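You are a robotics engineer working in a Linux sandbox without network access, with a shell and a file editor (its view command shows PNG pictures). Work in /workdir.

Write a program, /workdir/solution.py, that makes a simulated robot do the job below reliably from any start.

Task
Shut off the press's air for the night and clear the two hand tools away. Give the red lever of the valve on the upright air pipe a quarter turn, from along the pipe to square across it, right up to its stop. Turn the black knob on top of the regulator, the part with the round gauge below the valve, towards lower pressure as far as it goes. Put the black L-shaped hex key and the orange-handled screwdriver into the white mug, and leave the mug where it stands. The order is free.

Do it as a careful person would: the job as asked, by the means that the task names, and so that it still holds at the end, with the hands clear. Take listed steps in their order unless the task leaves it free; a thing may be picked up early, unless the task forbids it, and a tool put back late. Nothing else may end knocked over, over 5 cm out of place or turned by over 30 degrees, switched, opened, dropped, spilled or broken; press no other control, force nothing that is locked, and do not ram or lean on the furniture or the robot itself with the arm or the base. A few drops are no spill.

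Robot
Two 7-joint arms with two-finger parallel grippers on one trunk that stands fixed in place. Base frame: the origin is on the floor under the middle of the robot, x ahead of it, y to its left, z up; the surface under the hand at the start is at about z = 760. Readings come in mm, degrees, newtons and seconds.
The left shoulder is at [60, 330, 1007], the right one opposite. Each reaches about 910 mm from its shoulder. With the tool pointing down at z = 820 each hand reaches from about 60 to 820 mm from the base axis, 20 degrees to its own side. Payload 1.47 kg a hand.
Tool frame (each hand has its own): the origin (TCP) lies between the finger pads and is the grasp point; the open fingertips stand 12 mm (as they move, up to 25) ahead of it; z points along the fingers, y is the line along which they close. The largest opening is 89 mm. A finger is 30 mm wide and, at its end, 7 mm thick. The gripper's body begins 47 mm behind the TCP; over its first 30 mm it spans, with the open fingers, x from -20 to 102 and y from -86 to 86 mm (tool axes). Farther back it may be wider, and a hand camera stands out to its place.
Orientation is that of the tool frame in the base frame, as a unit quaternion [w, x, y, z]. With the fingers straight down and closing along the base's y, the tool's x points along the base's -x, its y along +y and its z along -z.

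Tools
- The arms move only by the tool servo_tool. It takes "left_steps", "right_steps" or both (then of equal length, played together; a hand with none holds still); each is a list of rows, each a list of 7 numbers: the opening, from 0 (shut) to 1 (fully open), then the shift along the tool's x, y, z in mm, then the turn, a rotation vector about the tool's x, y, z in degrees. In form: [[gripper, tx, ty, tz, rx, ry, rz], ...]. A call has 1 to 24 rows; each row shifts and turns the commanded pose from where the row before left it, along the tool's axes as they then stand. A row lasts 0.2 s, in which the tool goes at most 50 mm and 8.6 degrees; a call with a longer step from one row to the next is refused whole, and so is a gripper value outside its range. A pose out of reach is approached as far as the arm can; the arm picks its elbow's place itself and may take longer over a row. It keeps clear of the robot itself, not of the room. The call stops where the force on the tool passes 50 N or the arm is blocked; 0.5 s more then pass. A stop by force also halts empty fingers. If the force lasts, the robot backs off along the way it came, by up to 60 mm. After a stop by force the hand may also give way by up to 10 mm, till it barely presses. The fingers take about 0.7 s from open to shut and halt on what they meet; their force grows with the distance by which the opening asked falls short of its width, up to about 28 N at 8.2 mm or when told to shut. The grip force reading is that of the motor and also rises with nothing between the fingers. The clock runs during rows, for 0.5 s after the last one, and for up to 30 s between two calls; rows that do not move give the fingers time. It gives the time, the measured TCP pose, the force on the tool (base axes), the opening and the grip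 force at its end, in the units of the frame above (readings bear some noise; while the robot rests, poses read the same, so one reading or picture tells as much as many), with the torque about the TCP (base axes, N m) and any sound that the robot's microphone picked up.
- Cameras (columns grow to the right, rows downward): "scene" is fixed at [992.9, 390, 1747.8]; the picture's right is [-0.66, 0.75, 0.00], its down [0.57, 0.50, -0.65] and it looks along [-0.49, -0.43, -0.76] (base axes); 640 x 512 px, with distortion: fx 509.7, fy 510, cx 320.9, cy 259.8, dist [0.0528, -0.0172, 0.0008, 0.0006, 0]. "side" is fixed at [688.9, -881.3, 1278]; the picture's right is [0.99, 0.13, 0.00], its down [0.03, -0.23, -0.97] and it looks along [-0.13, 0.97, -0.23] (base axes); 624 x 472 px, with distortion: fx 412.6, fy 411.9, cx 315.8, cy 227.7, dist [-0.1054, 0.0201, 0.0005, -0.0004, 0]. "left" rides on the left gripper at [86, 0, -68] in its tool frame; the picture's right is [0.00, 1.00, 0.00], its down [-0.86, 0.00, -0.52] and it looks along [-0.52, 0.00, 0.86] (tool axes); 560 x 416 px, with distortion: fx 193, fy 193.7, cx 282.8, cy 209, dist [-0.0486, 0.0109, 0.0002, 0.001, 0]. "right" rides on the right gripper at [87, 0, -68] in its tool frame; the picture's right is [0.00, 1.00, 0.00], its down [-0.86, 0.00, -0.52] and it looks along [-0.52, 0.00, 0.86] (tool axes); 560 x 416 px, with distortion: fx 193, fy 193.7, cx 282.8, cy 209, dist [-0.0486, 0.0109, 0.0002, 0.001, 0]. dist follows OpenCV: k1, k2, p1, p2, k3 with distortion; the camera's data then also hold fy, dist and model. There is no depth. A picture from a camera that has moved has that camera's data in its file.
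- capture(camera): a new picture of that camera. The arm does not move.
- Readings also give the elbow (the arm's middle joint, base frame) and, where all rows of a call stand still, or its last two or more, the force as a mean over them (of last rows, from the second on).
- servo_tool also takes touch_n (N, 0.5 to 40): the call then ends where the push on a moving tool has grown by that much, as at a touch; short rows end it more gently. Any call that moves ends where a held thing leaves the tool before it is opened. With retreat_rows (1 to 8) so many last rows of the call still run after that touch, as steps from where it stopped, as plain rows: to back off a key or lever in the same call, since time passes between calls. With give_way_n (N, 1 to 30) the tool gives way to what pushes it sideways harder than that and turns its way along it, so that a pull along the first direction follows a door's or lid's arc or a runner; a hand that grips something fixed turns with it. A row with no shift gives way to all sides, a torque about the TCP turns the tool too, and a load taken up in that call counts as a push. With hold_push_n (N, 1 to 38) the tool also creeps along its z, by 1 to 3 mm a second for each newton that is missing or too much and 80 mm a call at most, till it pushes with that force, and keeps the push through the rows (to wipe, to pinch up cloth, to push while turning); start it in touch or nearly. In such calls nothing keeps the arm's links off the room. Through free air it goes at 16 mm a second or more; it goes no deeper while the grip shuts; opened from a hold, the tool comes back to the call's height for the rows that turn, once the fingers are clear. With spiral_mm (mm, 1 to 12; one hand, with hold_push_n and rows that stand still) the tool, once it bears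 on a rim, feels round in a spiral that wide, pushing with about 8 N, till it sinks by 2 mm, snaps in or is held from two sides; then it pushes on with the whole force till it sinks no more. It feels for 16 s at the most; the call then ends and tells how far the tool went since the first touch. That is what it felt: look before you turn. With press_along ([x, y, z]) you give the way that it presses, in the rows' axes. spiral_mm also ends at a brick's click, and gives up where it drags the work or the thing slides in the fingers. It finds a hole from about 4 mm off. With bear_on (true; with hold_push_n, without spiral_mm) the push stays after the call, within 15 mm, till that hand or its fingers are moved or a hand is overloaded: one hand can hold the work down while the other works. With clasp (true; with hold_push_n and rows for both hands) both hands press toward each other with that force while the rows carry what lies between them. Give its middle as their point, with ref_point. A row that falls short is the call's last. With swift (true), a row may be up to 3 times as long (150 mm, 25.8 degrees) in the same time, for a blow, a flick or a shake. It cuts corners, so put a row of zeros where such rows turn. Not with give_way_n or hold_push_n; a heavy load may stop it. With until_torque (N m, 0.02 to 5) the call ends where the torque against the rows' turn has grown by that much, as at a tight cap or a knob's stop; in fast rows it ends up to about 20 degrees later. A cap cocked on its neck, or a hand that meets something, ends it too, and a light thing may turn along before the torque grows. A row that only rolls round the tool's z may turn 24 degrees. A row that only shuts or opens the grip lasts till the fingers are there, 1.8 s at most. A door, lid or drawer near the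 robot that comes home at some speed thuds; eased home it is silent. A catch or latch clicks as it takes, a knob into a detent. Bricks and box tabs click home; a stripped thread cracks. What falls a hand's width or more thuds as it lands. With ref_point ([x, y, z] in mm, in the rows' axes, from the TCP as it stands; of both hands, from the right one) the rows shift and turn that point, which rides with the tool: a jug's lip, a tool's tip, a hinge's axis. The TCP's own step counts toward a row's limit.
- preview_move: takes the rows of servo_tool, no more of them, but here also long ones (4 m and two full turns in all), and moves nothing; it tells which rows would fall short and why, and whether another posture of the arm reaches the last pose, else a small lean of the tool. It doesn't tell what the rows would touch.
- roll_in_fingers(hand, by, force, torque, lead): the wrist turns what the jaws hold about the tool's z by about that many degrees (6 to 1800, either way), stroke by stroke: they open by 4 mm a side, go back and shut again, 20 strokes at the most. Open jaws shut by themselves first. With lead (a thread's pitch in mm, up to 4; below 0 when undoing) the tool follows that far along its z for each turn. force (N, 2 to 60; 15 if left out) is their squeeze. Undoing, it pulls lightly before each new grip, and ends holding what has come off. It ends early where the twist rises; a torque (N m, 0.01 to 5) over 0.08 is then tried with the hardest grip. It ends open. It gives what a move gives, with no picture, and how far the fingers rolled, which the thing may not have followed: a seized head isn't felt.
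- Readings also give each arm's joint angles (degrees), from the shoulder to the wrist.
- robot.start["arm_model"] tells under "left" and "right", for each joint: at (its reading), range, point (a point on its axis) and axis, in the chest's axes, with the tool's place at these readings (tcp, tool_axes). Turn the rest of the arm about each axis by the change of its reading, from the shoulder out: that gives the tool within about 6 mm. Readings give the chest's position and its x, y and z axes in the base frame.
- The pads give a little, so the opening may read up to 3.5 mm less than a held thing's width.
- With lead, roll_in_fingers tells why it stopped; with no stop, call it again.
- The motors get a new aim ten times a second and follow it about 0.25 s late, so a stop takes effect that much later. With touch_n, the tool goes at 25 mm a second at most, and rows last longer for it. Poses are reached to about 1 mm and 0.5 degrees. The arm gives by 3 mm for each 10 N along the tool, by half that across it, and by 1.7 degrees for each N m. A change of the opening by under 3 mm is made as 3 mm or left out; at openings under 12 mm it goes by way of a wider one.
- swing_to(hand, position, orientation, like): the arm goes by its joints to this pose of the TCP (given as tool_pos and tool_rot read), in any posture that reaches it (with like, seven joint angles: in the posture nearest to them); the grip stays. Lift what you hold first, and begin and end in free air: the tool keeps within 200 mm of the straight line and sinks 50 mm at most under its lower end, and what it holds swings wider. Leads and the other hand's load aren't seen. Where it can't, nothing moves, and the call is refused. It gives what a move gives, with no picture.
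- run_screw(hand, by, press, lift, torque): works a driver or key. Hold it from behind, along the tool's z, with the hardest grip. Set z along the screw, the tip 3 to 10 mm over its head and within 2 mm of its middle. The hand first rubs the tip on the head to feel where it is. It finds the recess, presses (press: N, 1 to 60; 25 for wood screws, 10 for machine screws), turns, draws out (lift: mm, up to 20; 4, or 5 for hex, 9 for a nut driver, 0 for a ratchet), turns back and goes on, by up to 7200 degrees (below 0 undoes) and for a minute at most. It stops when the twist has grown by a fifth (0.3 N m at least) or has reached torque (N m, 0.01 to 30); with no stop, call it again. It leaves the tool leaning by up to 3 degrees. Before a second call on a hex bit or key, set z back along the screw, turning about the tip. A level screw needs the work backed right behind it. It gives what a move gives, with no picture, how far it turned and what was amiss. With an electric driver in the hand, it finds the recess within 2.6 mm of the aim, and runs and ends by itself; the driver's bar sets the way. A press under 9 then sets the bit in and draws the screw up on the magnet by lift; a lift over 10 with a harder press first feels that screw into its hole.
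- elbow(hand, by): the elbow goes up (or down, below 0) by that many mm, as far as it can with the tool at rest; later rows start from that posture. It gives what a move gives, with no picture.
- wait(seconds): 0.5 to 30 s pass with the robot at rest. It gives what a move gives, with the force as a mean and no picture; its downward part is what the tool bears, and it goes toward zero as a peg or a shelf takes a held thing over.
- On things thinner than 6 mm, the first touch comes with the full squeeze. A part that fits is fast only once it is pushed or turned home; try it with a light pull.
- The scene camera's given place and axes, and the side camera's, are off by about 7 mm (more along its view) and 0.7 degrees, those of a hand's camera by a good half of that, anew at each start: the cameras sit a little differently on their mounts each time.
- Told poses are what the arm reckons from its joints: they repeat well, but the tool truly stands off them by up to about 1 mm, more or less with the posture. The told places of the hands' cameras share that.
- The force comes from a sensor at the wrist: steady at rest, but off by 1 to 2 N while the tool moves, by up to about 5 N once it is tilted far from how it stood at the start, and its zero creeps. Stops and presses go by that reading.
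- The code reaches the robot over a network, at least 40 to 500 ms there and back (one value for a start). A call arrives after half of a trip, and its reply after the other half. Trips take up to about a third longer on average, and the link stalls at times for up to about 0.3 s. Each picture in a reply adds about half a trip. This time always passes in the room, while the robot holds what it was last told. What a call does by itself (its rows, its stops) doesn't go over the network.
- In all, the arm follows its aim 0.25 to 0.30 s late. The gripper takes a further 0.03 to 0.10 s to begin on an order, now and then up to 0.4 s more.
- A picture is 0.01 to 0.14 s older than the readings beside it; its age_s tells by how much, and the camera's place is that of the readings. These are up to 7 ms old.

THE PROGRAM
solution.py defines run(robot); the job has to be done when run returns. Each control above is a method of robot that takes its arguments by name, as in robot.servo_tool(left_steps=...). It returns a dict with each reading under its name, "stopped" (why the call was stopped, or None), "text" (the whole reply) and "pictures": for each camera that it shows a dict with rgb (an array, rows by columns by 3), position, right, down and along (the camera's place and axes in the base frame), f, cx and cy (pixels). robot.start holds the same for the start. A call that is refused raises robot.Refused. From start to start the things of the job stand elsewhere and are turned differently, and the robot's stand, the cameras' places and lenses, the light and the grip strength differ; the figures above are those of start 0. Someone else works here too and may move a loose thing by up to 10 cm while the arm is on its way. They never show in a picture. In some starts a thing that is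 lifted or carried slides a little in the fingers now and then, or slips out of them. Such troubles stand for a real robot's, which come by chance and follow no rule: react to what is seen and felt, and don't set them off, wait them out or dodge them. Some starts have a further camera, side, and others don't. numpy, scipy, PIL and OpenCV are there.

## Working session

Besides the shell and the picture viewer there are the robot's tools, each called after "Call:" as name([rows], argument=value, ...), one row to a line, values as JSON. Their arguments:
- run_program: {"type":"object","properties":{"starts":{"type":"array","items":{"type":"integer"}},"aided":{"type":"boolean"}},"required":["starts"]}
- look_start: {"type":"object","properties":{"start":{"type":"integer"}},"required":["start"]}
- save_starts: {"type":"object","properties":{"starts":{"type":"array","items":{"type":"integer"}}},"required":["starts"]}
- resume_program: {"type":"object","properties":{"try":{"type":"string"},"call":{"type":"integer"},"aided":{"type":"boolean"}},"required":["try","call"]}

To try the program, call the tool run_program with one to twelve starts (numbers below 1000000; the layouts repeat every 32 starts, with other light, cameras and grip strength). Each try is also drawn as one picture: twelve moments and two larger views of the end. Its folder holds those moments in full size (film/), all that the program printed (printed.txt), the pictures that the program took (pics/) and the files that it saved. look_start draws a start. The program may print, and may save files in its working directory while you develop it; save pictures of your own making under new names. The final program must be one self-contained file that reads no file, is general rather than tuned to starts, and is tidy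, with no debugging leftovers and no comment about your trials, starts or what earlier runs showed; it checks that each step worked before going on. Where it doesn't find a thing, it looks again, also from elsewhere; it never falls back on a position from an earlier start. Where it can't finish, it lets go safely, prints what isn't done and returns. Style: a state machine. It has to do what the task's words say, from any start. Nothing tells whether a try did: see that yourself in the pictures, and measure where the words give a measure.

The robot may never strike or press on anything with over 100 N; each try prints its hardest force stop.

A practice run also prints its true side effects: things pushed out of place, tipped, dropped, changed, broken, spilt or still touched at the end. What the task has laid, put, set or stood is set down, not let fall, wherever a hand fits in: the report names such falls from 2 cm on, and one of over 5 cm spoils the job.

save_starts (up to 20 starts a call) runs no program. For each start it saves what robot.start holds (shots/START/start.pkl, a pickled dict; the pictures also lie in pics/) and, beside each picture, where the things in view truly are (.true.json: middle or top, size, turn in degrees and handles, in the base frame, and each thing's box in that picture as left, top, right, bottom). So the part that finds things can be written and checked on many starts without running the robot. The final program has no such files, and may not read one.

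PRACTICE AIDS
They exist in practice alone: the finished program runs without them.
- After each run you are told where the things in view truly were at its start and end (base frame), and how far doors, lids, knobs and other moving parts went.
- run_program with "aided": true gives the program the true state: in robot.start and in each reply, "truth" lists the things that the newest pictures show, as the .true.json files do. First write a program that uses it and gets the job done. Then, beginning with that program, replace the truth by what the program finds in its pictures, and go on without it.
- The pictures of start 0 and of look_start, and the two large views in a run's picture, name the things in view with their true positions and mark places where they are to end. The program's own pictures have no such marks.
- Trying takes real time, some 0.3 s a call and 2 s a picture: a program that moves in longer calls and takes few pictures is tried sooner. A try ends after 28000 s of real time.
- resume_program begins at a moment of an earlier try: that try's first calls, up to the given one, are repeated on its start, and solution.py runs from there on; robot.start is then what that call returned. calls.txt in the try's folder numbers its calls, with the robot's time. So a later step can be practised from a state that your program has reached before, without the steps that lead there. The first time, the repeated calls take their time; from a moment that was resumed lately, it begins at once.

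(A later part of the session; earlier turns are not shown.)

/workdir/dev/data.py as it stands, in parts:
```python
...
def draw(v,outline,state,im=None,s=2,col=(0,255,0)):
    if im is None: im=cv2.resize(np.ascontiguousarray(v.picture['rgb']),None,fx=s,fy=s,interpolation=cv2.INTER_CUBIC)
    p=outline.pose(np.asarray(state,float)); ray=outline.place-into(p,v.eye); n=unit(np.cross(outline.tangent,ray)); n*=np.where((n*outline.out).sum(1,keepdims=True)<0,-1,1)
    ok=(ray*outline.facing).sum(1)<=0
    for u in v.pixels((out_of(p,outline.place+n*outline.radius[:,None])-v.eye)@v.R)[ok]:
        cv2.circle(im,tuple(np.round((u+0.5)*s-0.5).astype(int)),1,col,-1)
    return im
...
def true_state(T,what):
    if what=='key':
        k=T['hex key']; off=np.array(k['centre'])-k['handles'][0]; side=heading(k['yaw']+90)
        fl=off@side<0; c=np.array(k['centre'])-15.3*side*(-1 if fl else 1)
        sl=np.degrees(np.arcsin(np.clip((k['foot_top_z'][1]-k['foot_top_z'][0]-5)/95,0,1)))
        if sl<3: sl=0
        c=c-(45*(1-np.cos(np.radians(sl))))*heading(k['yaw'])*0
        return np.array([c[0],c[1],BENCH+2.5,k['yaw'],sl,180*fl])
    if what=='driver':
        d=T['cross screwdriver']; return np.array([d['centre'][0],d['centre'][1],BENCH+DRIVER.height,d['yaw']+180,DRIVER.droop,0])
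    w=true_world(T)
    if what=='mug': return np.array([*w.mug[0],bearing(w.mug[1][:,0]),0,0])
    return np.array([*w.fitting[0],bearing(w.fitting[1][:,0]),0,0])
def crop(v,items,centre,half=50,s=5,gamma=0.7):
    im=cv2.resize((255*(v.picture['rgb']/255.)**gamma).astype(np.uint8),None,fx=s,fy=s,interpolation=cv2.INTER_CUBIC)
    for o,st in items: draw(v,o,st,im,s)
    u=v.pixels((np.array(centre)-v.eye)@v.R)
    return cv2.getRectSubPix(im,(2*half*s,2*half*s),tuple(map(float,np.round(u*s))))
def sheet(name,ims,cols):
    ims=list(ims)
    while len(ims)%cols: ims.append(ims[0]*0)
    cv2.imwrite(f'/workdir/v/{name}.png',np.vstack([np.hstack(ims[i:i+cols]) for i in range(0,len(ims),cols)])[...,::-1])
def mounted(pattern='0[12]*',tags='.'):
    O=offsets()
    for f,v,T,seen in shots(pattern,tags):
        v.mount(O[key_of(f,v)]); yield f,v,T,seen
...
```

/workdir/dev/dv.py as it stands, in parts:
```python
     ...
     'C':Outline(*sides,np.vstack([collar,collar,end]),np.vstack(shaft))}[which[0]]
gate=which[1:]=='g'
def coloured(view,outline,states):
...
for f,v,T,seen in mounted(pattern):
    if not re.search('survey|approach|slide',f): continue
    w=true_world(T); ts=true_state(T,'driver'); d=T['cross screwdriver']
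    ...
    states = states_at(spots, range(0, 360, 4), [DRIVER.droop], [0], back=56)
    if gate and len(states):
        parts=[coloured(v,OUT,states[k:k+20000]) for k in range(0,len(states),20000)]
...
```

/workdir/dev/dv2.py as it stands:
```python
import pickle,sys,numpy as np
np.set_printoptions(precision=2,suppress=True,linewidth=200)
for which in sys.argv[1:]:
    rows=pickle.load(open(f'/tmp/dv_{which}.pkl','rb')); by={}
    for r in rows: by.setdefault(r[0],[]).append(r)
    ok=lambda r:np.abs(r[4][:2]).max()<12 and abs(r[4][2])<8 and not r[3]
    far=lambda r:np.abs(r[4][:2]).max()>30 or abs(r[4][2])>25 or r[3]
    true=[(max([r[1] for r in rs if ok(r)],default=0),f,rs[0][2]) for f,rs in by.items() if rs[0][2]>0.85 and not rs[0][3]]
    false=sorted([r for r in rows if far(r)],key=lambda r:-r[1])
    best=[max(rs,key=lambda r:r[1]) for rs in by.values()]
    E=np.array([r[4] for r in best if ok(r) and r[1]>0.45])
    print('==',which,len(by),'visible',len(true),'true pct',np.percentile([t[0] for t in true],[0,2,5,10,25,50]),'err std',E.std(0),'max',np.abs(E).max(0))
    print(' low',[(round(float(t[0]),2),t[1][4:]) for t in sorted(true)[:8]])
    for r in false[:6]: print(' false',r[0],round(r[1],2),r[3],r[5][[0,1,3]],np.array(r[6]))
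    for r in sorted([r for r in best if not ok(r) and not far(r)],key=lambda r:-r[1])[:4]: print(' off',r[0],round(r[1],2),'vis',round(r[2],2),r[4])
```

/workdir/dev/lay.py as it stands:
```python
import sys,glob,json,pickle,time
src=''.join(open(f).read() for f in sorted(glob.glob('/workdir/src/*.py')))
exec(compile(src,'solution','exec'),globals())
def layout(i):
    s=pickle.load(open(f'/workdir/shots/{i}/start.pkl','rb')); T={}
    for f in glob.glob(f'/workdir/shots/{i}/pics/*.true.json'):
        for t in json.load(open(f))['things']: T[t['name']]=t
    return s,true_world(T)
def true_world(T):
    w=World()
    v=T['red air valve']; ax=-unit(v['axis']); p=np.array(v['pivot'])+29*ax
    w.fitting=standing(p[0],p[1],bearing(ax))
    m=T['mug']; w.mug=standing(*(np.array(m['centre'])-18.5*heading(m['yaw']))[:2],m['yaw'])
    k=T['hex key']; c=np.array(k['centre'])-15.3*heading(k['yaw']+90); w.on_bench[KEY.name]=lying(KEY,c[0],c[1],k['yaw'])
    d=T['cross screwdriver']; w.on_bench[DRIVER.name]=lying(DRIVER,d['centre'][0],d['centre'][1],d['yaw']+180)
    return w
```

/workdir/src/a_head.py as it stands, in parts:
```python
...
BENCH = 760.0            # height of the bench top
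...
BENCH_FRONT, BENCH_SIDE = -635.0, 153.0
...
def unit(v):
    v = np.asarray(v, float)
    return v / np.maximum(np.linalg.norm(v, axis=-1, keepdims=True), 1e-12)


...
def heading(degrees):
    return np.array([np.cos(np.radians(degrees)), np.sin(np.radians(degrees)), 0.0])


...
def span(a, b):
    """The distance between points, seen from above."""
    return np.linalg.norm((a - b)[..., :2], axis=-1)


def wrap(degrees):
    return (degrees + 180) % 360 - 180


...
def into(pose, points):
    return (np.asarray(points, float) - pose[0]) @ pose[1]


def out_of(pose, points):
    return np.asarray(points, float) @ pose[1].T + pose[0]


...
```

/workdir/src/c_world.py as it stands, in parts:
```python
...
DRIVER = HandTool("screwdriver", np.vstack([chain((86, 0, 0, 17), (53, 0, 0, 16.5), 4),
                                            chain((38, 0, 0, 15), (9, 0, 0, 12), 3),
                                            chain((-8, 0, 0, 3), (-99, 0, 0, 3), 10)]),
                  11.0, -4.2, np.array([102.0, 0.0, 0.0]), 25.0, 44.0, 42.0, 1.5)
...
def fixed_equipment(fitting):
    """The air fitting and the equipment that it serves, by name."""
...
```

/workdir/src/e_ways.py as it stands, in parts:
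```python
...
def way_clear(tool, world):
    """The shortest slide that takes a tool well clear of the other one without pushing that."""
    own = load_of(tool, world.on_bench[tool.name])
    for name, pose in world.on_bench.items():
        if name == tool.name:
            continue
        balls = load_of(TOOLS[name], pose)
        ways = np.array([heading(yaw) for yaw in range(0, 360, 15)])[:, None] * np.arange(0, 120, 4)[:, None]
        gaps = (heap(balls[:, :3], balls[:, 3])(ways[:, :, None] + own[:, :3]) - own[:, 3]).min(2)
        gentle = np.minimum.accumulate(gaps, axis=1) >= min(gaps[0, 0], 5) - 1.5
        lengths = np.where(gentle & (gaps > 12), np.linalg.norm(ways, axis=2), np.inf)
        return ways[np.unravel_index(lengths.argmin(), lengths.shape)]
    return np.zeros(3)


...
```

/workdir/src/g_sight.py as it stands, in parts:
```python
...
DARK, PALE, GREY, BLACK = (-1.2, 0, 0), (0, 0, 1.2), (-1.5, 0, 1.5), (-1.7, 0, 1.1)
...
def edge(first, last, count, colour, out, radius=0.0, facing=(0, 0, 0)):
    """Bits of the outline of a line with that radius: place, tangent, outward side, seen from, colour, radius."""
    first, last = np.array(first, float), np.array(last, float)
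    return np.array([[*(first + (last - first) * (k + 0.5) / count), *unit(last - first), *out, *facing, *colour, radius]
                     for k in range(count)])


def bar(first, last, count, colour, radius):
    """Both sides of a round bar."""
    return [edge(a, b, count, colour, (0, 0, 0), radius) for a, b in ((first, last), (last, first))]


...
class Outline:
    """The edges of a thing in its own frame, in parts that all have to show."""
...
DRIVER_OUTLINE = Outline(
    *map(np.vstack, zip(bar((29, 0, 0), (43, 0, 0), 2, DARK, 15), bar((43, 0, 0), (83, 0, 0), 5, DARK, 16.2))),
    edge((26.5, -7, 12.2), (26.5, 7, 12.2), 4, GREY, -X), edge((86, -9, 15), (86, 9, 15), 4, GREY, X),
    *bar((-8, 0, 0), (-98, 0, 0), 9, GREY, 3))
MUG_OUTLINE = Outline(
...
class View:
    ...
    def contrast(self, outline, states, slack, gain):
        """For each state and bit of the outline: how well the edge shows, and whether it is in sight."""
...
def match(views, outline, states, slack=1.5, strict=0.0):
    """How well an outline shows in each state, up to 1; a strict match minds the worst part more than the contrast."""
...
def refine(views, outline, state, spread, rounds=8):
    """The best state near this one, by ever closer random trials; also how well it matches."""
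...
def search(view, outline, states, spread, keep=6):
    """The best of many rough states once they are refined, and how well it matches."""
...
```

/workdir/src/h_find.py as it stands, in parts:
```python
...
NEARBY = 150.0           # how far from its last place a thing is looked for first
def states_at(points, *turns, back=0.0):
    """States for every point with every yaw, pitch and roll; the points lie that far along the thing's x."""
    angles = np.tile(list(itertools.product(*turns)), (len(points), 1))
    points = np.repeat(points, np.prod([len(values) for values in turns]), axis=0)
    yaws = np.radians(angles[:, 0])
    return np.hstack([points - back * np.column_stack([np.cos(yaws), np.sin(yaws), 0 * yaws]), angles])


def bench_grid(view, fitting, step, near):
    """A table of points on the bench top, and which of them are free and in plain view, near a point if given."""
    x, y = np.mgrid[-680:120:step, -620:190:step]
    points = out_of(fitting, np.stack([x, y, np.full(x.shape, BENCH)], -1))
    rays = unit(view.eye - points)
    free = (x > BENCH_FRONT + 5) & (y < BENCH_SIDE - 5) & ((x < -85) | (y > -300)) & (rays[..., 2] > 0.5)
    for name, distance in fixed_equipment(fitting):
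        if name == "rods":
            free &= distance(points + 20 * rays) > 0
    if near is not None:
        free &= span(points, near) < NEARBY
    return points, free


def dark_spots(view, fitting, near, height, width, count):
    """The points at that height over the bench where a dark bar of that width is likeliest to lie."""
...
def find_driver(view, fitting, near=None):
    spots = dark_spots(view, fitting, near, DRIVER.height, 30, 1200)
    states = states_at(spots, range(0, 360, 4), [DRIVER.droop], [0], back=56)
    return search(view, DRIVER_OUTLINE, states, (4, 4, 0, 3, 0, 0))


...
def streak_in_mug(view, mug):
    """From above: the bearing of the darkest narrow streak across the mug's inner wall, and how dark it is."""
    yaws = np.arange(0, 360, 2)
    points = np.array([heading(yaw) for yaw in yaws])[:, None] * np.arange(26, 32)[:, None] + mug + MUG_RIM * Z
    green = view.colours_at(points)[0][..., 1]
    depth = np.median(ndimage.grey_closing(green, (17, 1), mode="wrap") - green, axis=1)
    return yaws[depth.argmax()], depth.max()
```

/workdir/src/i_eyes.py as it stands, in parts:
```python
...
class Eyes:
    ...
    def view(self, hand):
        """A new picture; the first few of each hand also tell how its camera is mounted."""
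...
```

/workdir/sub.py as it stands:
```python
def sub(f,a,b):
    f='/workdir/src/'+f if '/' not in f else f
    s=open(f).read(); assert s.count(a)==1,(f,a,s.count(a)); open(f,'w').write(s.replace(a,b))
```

```bash
cd /workdir/dev && export OMP_NUM_THREADS=1 && python - <<'EOF'
from data import *
rows=pickle.load(open('/tmp/dv_Bg.pkl','rb'))
far=lambda r:np.abs(r[4][:2]).max()>30 or abs(r[4][2])>25 or r[3]
false=sorted([r for r in rows if far(r)],key=lambda r:-r[1])[:12]
V={f:v for f,v,T,s in mounted('02[12]*') if f in [r[0] for r in false]}
ims=[]
for r in false:
    im=crop(V[r[0]],[(DRIVER_OUTLINE,r[5])],r[5][:3],half=64,s=3); cv2.putText(im,f'{r[0][4:]} {r[1]:.2f}',(3,14),0,0.5,(255,255,0)); ims.append(im)
sheet('h',ims,4)
EOF
```

```text
(no output)
```

View /workdir/v/h.png

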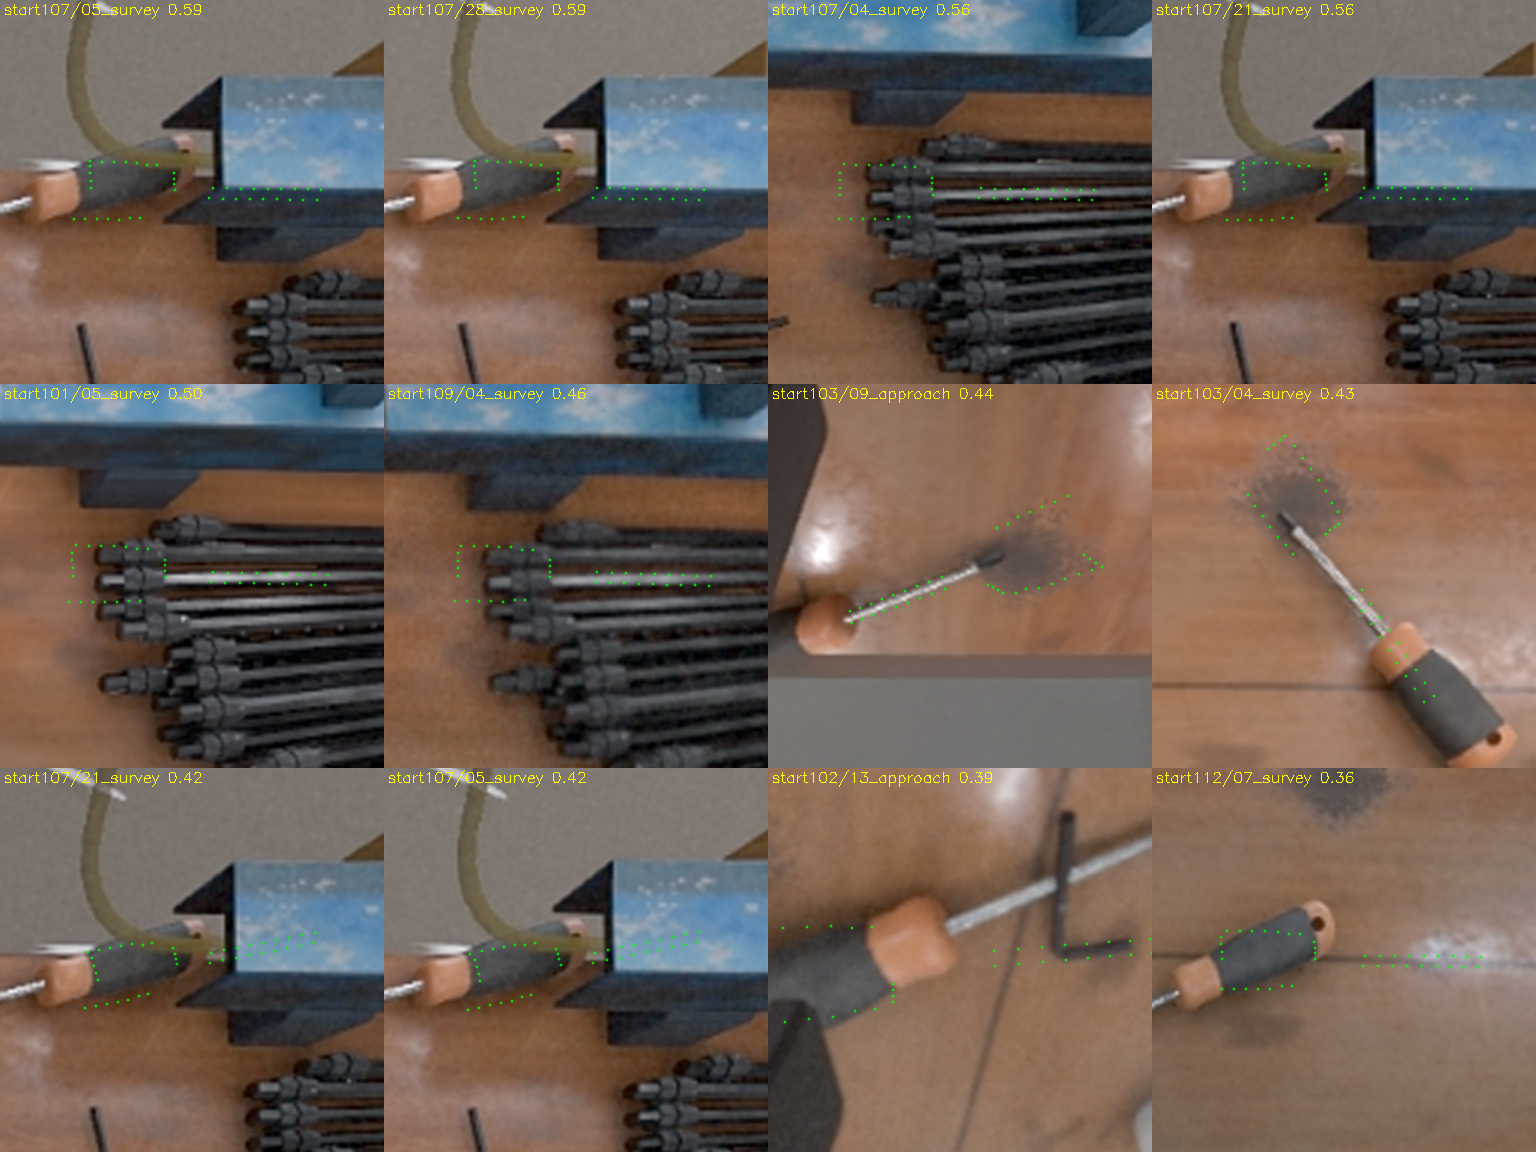

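```bash
cd /workdir && export OMP_NUM_THREADS=1 && cat > /tmp/e.py <<'EOF'
from sub import sub
sub('h_find.py', '''def bench_grid(view, fitting, step, near):
    """A table of points on the bench top, and which of them are free and in plain view, near a point if given."""
    x, y = np.mgrid[-680:120:step, -620:190:step]
    points = out_of(fitting, np.stack([x, y, np.full(x.shape, BENCH)], -1))
    rays = unit(view.eye - points)
    free = (x > BENCH_FRONT + 5) & (y < BENCH_SIDE - 5) & ((x < -85) | (y > -300)) & (rays[..., 2] > 0.5)
    for name, distance in fixed_equipment(fitting):
        if name == "rods":
            free &= distance(points + 20 * rays) > 0
    if near is not None:
        free &= span(points, near) < NEARBY
    return points, free
''', '''def in_the_open(view, fitting, points):
    """Whether points on the bench lie clear of the press and the rods, and are seen from high enough."""
    x, y, _ = np.moveaxis(into(fitting, points), -1, 0)
    rays = unit(view.eye - points)
    free = ((x < -85) | (y > -300)) & (rays[..., 2] > 0.5)
    for name, distance in fixed_equipment(fitting):
        if name == "rods":
            free &= distance(points + 20 * rays) > 0
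    return free


def bench_grid(view, fitting, step, near):
    """A table of points on the bench top, and which of them are in the open, near a point if one is given."""
    x, y = np.mgrid[BENCH_FRONT - 45:120:step, -620:BENCH_SIDE + 37:step]
    points = out_of(fitting, np.stack([x, y, np.full(x.shape, BENCH)], -1))
    free = (x > BENCH_FRONT + 5) & (y < BENCH_SIDE - 5) & in_the_open(view, fitting, points)
    return points, free if near is None else free & (span(points, near) < NEARBY)
''')
sub('h_find.py', '''    return search(view, DRIVER_OUTLINE, states, (4, 4, 0, 3, 0, 0))
''', '''    shafts = states[:, :3] - 55 * heading(states[:, 3])
    return search(view, DRIVER_OUTLINE, states[in_the_open(view, fitting, shafts)], (4, 4, 0, 3, 0, 0))
''')
sub('a_head.py', '''    return np.array([np.cos(np.radians(degrees)), np.sin(np.radians(degrees)), 0.0])
''', '''    angle = np.radians(degrees)
    return np.stack([np.cos(angle), np.sin(angle), np.zeros_like(angle)], -1)
''')
sub('h_find.py', '''    yaws = np.radians(angles[:, 0])
    return np.hstack([points - back * np.column_stack([np.cos(yaws), np.sin(yaws), 0 * yaws]), angles])
''', '''    return np.hstack([points - back * heading(angles[:, 0]), angles])
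''')
sub('h_find.py', "np.array([heading(yaw) for yaw in yaws])[:, None]", "heading(yaws)[:, None]")
sub('e_ways.py', "np.array([heading(yaw) for yaw in range(0, 360, 15)])[:, None]", "heading(np.arange(0, 360, 15))[:, None]")
sub('g_sight.py', '''    edge((26.5, -7, 12.2), (26.5, 7, 12.2), 4, GREY, -X), edge((86, -9, 15), (86, 9, 15), 4, GREY, X),
''', '''    np.vstack([edge((26.5, -7, 12.2), (26.5, 7, 12.2), 6, GREY, -X), edge((86, -9, 15), (86, 9, 15), 3, GREY, X)]),
''')
EOF
python /tmp/e.py; cd dev; python - <<'EOF'
s=open('dv.py').read()
s=s.replace("    if gate and","    states=states[in_the_open(v,w.fitting,states[:, :3] - 55 * heading(states[:, 3]))]\n    if gate and")
s=s.replace("which[1:]=='g'","which[1:2]=='g'").replace("if not re.search('survey|approach|slide',f): continue","if re.search('locate|knob|lever',f): continue")
open('dv.py','w').write(s)
EOF
python dv.py A1 '02[12]*' & python dv.py A2 '0[12][089]*'; wait; python dv2.py A1 A2
```

```text
A1 67.79677224159241
A2 80.74219918251038
== A1 279 visible 169 true pct [0.   0.17 0.5  0.59 0.71 0.8 ] err std [1.81 1.58 0.68] max [6.57 7.63 2.66]
 low [(0.0, 'start102/09_approach'), (0.0, 'start108/16_approach'), (0.0, 'start110/25_approach'), (0.15, 'start107/34_slide'), (0.21, 'start110/26_slide'), (0.28, 'start107/18_survey'), (0.32, 'start107/25_survey'), (0.48, 'start102/19_approach')]
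 false 022_start110/31_stow 0.6 True [459.01  46.71  93.45] [0.8  1.29 1.  ]
 false 022_start108/31_stow 0.45 True [318.   309.42 253.92] [0.77 1.69 1.  ]
 false 022_start103/04_survey 0.43 False [ 590.96 -122.54   37.39] [0.32 0.52 1.  ]
 false 022_start103/12_stow 0.42 False [ 590.87 -121.35   38.24] [0.32 0.54 1.  ]
 false 022_start103/11_approach 0.4 False [ 580.91 -131.18   20.07] [ 0.18 -0.08  1.  ]
 false 022_start112/62_stow 0.39 True [719.21 -91.09 267.67] [0.98 0.58 1.  ]
 off 022_start108/16_approach 0.38 vis 0.85 [ 4.94 19.99 -9.54]
 off 022_start105/16_approach 0.36 vis 0.71 [0.44 0.57 8.85]
== A2 328 visible 213 true pct [0.27 0.52 0.58 0.62 0.72 0.8 ] err std [1.44 1.93 0.94] max [4.99 8.14 3.76]
 low [(0.27, 'start26/08_prop0'), (0.38, 'start25/10_prop0'), (0.45, 'start3/15_pickscr'), (0.5, 'start25/24_prop0'), (0.52, 'start10/07_prop1'), (0.55, 'start28/13_pickscr'), (0.55, 'start28/06_fetch0scr'), (0.56, 'start10/05_prop1')]
 false 019_start26/03_survey 0.52 False [654.39  22.56  45.84] [0.31 0.5  1.  ]
 false 019_start26/03_survey 0.52 False [654.43  22.55  45.82] [0.31 0.5  1.  ]
 false 020_start26/03_survey 0.51 False [654.13  22.34  45.8 ] [0.31 0.51 1.  ]
 false 020_start26/03_survey 0.51 False [654.16  22.34  45.79] [0.31 0.51 1.  ]
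 false 020_start2/23_mugscr 0.5 True [328.69 131.1   58.68] [0.76 1.64 1.  ]
 false 019_start26/01_survey 0.49 False [648.21  16.77  46.15] [0.4  0.58 1.  ]
 off 020_start28/05_fetchhex1 0.33 vis 0.8 [ 2.74 28.2  -0.53]
 off 018_start28/05_fetchhex1 0.32 vis 0.8 [ 2.52 27.69 -0.55]
```

```bash
cd /workdir/dev && export OMP_NUM_THREADS=1 && python - <<'EOF'
from data import *
want=['022_start102/09_approach','022_start108/16_approach','022_start110/25_approach','022_start107/34_slide','022_start110/26_slide','022_start107/18_survey','019_start26/03_survey','020_start26/08_prop0']
rows=pickle.load(open('/tmp/dv_A1.pkl','rb'))+pickle.load(open('/tmp/dv_A2.pkl','rb'))
ims={}
for f,v,T,s in mounted('0[12]*'):
    if f in want:
        ts=true_state(T,'driver'); im=draw(v,DRIVER_OUTLINE,ts,s=1)
        rs=sorted([r for r in rows if r[0]==f],key=lambda r:-r[1])
        for r in rs[:2]: draw(v,DRIVER_OUTLINE,r[5],im,s=1,col=(255,0,0))
        cv2.putText(im,f'{f[4:]} {[round(float(r[1]),2) for r in rs[:3]]} true {refine([v],DRIVER_OUTLINE,ts,(4,4,0,3,0,0))[1]:.2f}',(3,14),0,0.45,(255,255,0)); ims[f]=im
sheet('h',[ims[f] for f in want if f in ims],3)
EOF
```

```text
(no output)
```

View /workdir/v/h.png

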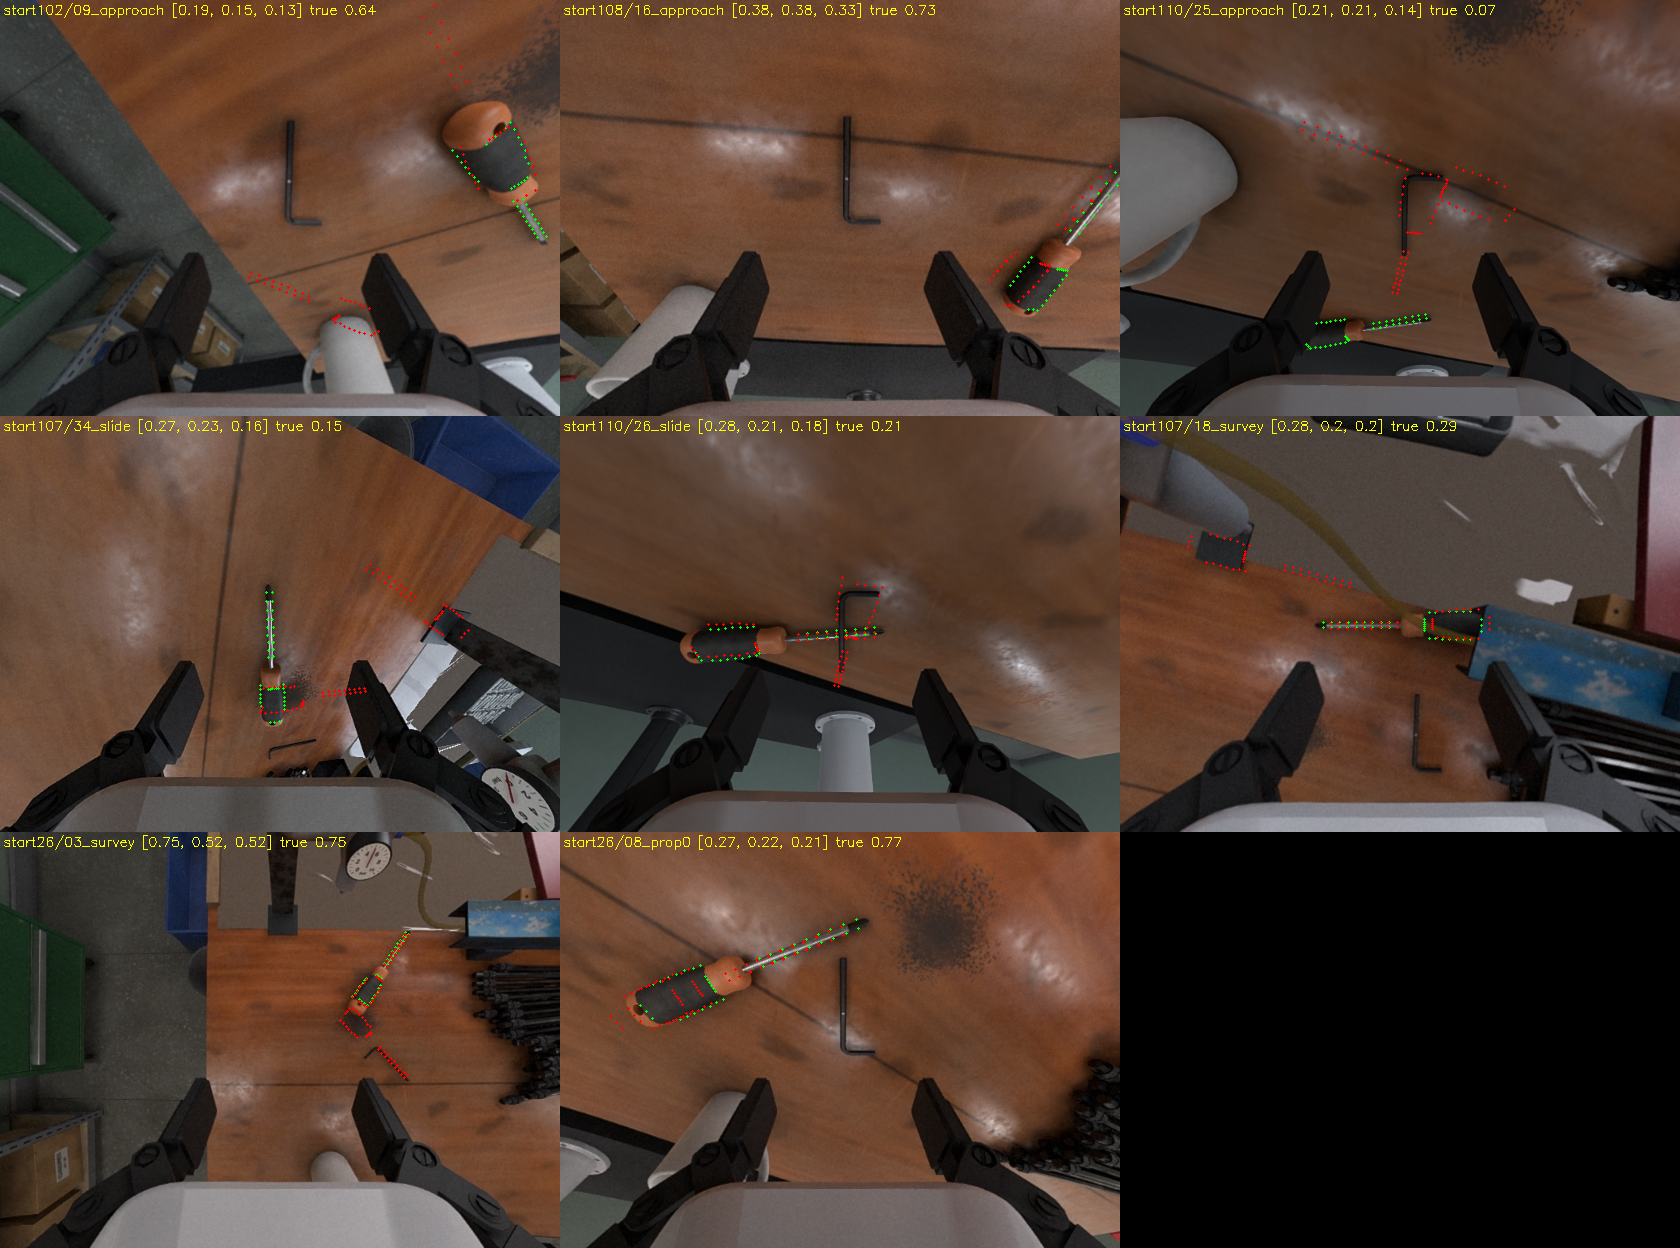

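```bash
cd /workdir/dev && export OMP_NUM_THREADS=1 && python - <<'EOF'
from data import *
want=['022_start107/34_slide','022_start110/26_slide','022_start110/18_survey','022_start102/19_approach','022_start107/25_survey','022_start107/41_approach']
ims=[]
for f,v,T,s in mounted('022_start1[01][270]'):
    if f in want:
        ts=true_state(T,'driver'); st,sc=refine([v],DRIVER_OUTLINE,ts,(4,4,0,3,0,0))
        c,sh=v.contrast(DRIVER_OUTLINE,st[None],2.5,2.2)
        print(f,round(sc,2),(c@DRIVER_OUTLINE.parts/np.maximum(sh@DRIVER_OUTLINE.parts,1))[0],(st-ts))
        ims.append(crop(v,[(DRIVER_OUTLINE,st)],st[:3],half=100,s=3))
sheet('h',ims,3)
EOF
```

```text
022_start102/19_approach 0.47 [0.89 0.27 0.97 0.65 0.6 ] [ 0.72 -0.04  0.    0.67  0.    0.  ]
022_start107/25_survey 0.31 [0.88 0.   0.28 0.98 0.99] [ 2.34 -7.12  0.    0.53  0.    0.  ]
022_start107/34_slide 0.15 [-0.32  0.72  0.94  0.93  0.86] [-0.21 -0.33  0.    0.17  0.    0.  ]
022_start107/41_approach 0.52 [0.27 0.84 0.95 0.88 0.85] [ 0.07  0.13  0.   -0.63  0.    0.  ]
022_start110/18_survey 0.5 [0.24 0.88 0.97 0.9  0.88] [-4.23  1.75  0.   -2.64  0.    0.  ]
022_start110/26_slide 0.21 [-0.25  0.89  0.97  0.8   0.89] [ 0.62  0.47  0.   -4.61  0.    0.  ]
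```

View /workdir/v/h.png

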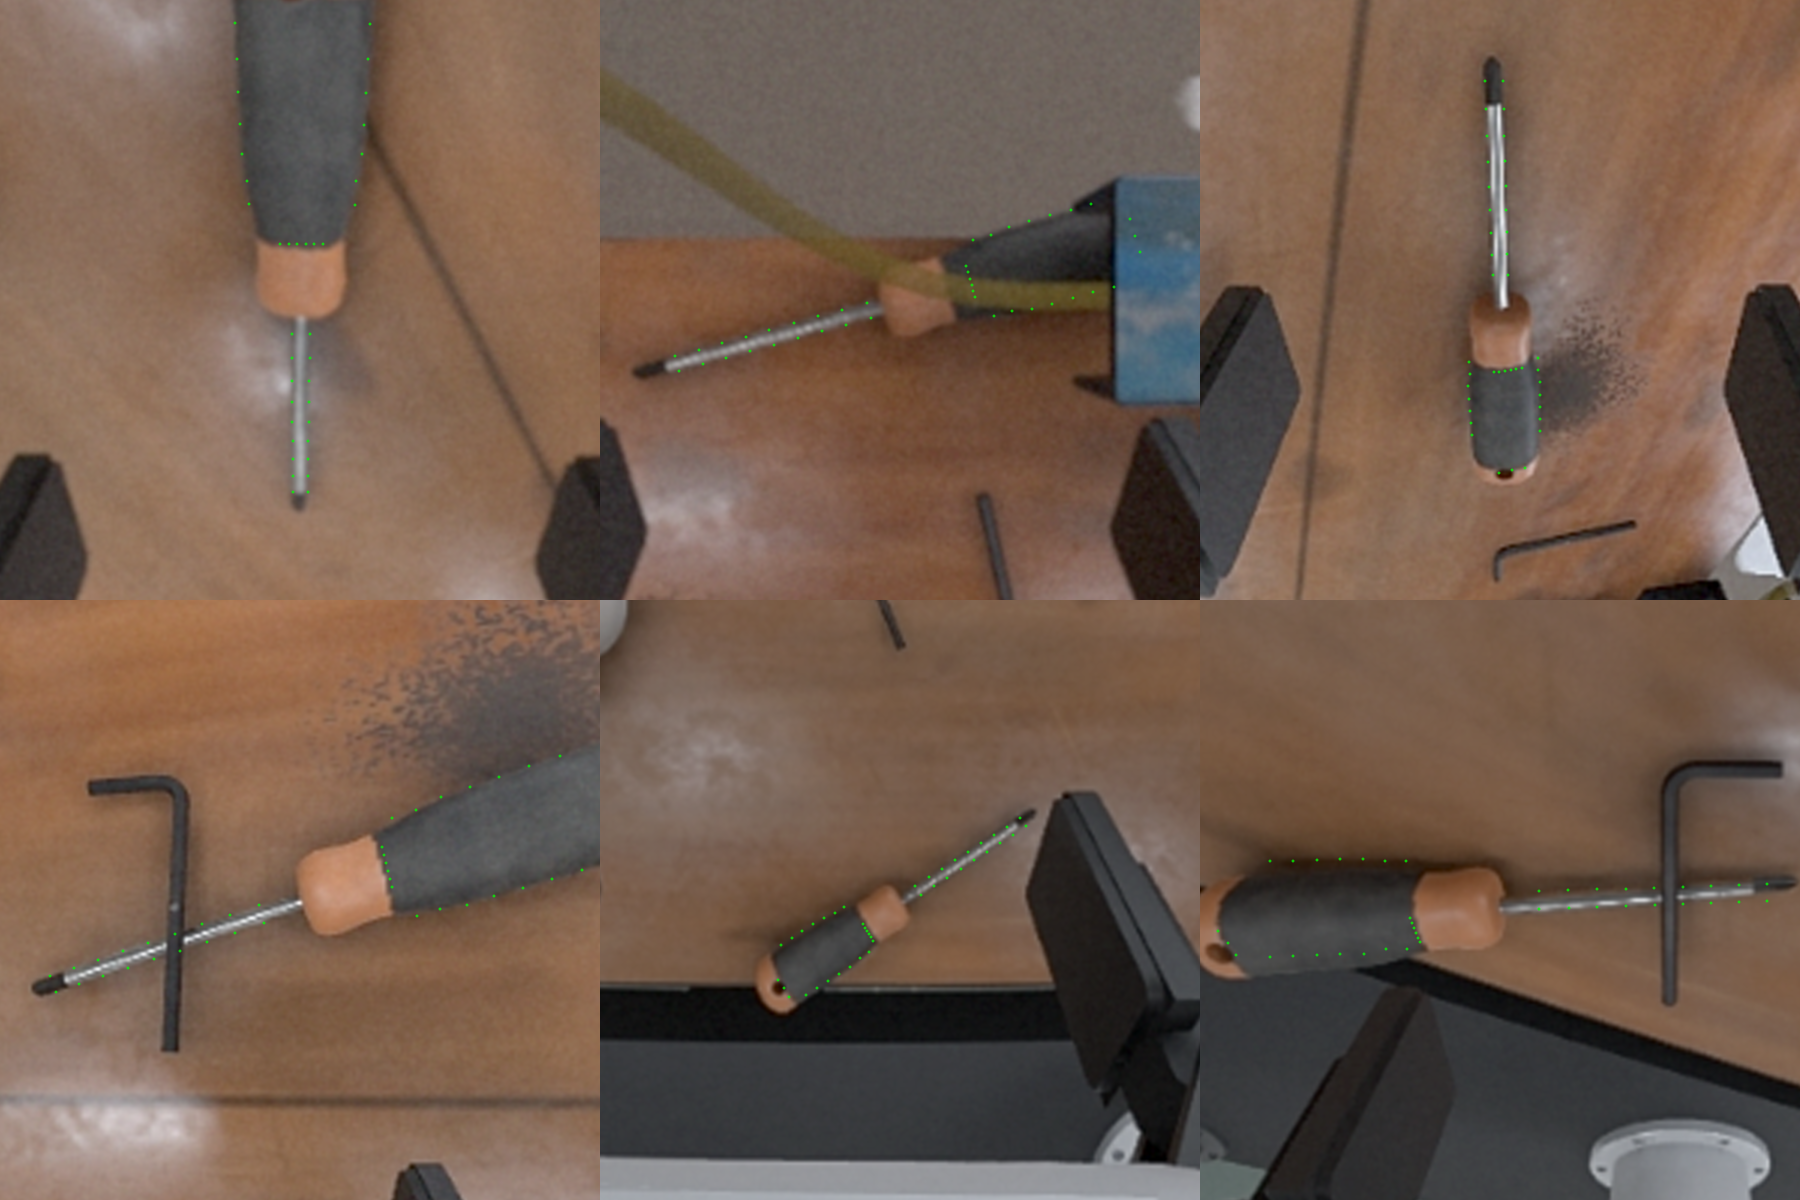

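```bash
cd /workdir/dev && export OMP_NUM_THREADS=1 && cat > dv.py <<'EOF'
from data import *
def make(hc,merged,sc):
    sides=list(map(np.vstack, zip(bar((29, 0, 0), (43, 0, 0), 2, hc, 15), bar((43, 0, 0), (83, 0, 0), 5, hc, 16.2))))
    ends=np.vstack([edge((26.5, -7, 12.2), (26.5, 7, 12.2), 6, GREY, -X), edge((86, -9, 15), (86, 9, 15), 3, GREY, X)])
    return Outline(*([np.vstack(sides)]*2 if merged else sides),ends,*bar((-8, 0, 0), (-98, 0, 0), 9, sc, 3))
VAR={'A':make(DARK,0,GREY),'E':make((-1.5,0,0.7),0,GREY),'F':make((-1.5,0,0.7),1,(-1.2,0,1.8)),'G':make((-1.5,0,0.7),0,(-1.2,0,1.8)),
     'H':make(BLACK,0,(-1.2,0,1.8)),'I':make(BLACK,1,(-1.0,0,1.8))}
data=[x for x in mounted('0[12][0-28-9]*') if not re.search('locate|knob|lever',x[0])]
for which in sys.argv[1:]:
  OUT=VAR[which]; rows=[];t=time.time()
  for f,v,T,seen in data:
    w=true_world(T); ts=true_state(T,'driver'); d=T['cross screwdriver']
    gone=d['tilt']>40 and d['foot_top_z'][1]>820
    if gone: continue
    spots = dark_spots(v, w.fitting, None, DRIVER.height, 30, 1200)
    states = states_at(spots, range(0, 360, 4), [DRIVER.droop], [0], back=56)
    states=states[in_the_open(v,w.fitting,states[:, :3] - 55 * heading(states[:, 3]))]
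    found=[refine([v],OUT,ts,(4,4,0,3,0,0))]
    scores = match([v], OUT, states, 3.5, 0.25) if len(states) else []
    while len(found) < 6 and np.max(scores, initial=0) > 0.1:
        best = states[np.argmax(scores)]
        found.append(refine([v], OUT, best, (4, 4, 0, 3, 0, 0)))
        apart = np.abs(states - best)
        scores = np.where((apart[:, :2].max(1) < 14) & (np.abs(wrap(apart[:, 3:])).max(1) < 25), 0, scores)
    vis=v.contrast(OUT,ts[None],2,1)[1].mean()
    for st,sc in found:
        e=np.r_[(st-ts)[:2],wrap(st[3]-ts[3])]
        rows.append((f,sc,vis,gone,e,st,[]))
  print(which,time.time()-t)
  pickle.dump(rows,open(f'/tmp/dv_{which}.pkl','wb'))
EOF
python dv.py A E F & python dv.py G H I; wait; python dv2.py A E F G H I
```

```text
A 150.58480286598206
E 149.18405294418335
F 186.98954606056213
== A 627 visible 413 true pct [0.07 0.5  0.57 0.63 0.72 0.8 ] err std [1.75 1.8  0.85] max [7.84 8.14 3.76]
 low [(0.07, 'start110/25_approach'), (0.15, 'start107/34_slide'), (0.21, 'start110/26_slide'), (0.29, 'start107/18_survey'), (0.32, 'start107/25_survey'), (0.46, 'start3/15_pickscr'), (0.48, 'start102/19_approach'), (0.5, 'start25/24_prop0')]
 false 019_start26/03_survey 0.52 False [654.39  22.56  45.84] []
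 false 019_start26/03_survey 0.52 False [654.43  22.55  45.82] []
 false 020_start26/03_survey 0.51 False [654.13  22.34  45.8 ] []
 false 020_start26/03_survey 0.51 False [654.16  22.34  45.79] []
 false 019_start26/01_survey 0.49 False [648.21  16.77  46.15] []
 false 019_start26/01_survey 0.49 False [648.26  16.72  46.08] []
 off 022_start110/15_approach 0.21 vis 0.22 [-13.99   6.08  -6.89]
== E 627 visible 413 true pct [0.06 0.54 0.64 0.73 0.82 0.86] err std [1.78 1.82 0.83] max [7.95 7.71 3.67]
 low [(0.06, 'start110/26_slide'), (0.1, 'start110/25_approach'), (0.31, 'start107/18_survey'), (0.4, 'start107/25_survey'), (0.45, 'start107/34_slide'), (0.5, 'start107/17_survey'), (0.53, 'start107/24_survey'), (0.54, 'start110/18_survey')]
 false 019_start26/03_survey 0.54 False [654.34  23.26  46.4 ] []
 false 012_start17/10_fetch1hex 0.54 False [652.39 181.65 301.68] []
 false 020_start26/01_survey 0.52 False [648.06  17.41  46.57] []
 false 020_start26/01_survey 0.52 False [648.1   17.43  46.56] []
 false 020_start26/03_survey 0.51 False [653.79  22.37  46.03] []
 false 019_start26/01_survey 0.51 False [648.    16.7   46.27] []
 off 022_start110/15_approach 0.22 vis 0.22 [-18.61  12.27  -6.34]
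== F 627 visible 410 true pct [0.47 0.61 0.7  0.77 0.85 0.89] err std [1.92 1.97 0.91] max [7.38 8.24 3.72]
 low [(0.47, 'start107/18_survey'), (0.47, 'start107/25_survey'), (0.47, 'start26/08_prop0'), (0.49, 'start110/26_slide'), (0.52, 'start16/05_fetchscr1'), (0.55, 'start16/06_fetch0scr'), (0.57, 'start16/04_fetch0scr'), (0.58, 'start107/09_survey')]
 false 012_start17/10_fetch1hex 0.55 False [652.4  181.57 301.72] []
 false 012_start17/01_survey 0.49 False [649.41 187.89 307.05] []
 false 012_start17/02_survey 0.49 False [658.95 174.99 308.24] []
 false 019_start26/03_survey 0.48 False [658.87  29.35  48.5 ] []
 false 020_start26/03_survey 0.48 False [659.57  29.92  48.56] []
 false 022_start108/09_approach 0.46 False [977.63 140.6  267.69] []
 off 022_start104/13_approach 0.32 vis 0.62 [ -9.27 -14.81  -2.7 ]
 off 022_start109/12_approach 0.26 vis 0.58 [ 9.09 -0.39 -9.72]bash:  7143 Killed                     python dv.py G H I
Traceback (most recent call last):
  File "/workdir/dev/dv2.py", line 4, in <module>
    rows=pickle.load(open(f'/tmp/dv_{which}.pkl','rb')); by={}
                     ~~~~^^^^^^^^^^^^^^^^^^^^^^^^^^^^^
FileNotFoundError: [Errno 2] No such file or directory: '/tmp/dv_G.pkl'
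```

```bash
cd /workdir/dev && export OMP_NUM_THREADS=1 && python - <<'EOF'
s=open('dv.py').read()
s=s.replace("data=[x for x in mounted('0[12][0-28-9]*') if not re.search('locate|knob|lever',x[0])]\n","")
s=s.replace("  for f,v,T,seen in data:\n","  for f,v,T,seen in mounted('0[12][0-28-9]*'):\n    if re.search('locate|knob|lever',f): continue\n")
s=s.replace("'I':make(BLACK,1,(-1.0,0,1.8))","'I':make(BLACK,1,(-1.35,0,1.65)),'J':make((-1.5,0,0.7),1,GREY)")
open('dv.py','w').write(s)
EOF
python dv.py I & python dv.py J; wait; python dv2.py I J; python - <<'EOF'
from data import *
rows=pickle.load(open('/tmp/dv_F.pkl','rb'))
want=['012_start17/10_fetch1hex','022_start108/09_approach','020_start26/08_prop0','018_start16/05_fetchscr1']
ims={}
for f,v,T,s in mounted('0[12][028]*'):
    if f in want:
        rs=sorted([r for r in rows if r[0]==f],key=lambda r:-r[1]); im=draw(v,DRIVER_OUTLINE,rs[0][5],s=1)
        for r in rs[1:4]: draw(v,DRIVER_OUTLINE,r[5],im,s=1,col=(255,0,0))
        cv2.putText(im,f'{f[4:]} {[round(float(r[1]),2) for r in rs[:4]]}',(3,14),0,0.45,(255,255,0)); ims[f]=im
sheet('h',[ims[f] for f in want if f in ims],2)
EOF
```

```text
J 196.24597358703613
I 196.44707655906677
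== I 627 visible 410 true pct [0.46 0.62 0.71 0.78 0.86 0.9 ] err std [1.9  1.96 0.86] max [7.5  8.2  3.59]
 low [(0.46, 'start107/18_survey'), (0.46, 'start107/25_survey'), (0.52, 'start110/26_slide'), (0.56, 'start16/05_fetchscr1'), (0.58, 'start107/31_survey'), (0.59, 'start107/09_survey'), (0.6, 'start16/06_fetch0scr'), (0.61, 'start107/20_survey')]
 false 012_start17/10_fetch1hex 0.58 False [652.42 181.65 301.68] []
 false 019_start26/03_survey 0.55 False [654.76  23.69  47.1 ] []
 false 012_start17/02_survey 0.52 False [654.18 181.67 308.94] []
 false 020_start26/03_survey 0.51 False [659.45  30.92  48.7 ] []
 false 020_start26/01_survey 0.5 False [648.44  17.05  46.99] []
 false 019_start26/01_survey 0.49 False [648.67  16.5   46.88] []
== J 627 visible 410 true pct [0.46 0.63 0.71 0.76 0.84 0.88] err std [1.85 1.92 0.83] max [7.15 8.13 3.67]
 low [(0.46, 'start107/25_survey'), (0.46, 'start107/18_survey'), (0.56, 'start110/26_slide'), (0.59, 'start107/09_survey'), (0.59, 'start107/34_slide'), (0.6, 'start16/05_fetchscr1'), (0.61, 'start104/08_survey'), (0.62, 'start107/17_survey')]
 false 019_start26/03_survey 0.55 False [654.34  23.26  46.4 ] []
 false 012_start17/10_fetch1hex 0.54 False [652.4  181.71 301.7 ] []
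 false 020_start26/01_survey 0.53 False [648.1   17.43  46.56] []
 false 019_start26/01_survey 0.53 False [648.02  16.68  46.27] []
 false 020_start26/03_survey 0.52 False [653.79  22.37  46.03] []
 false 012_start17/02_survey 0.49 False [654.18 181.56 308.94] []
 off 022_start110/15_approach 0.23 vis 0.25 [-15.93   7.68  -6.29]
```

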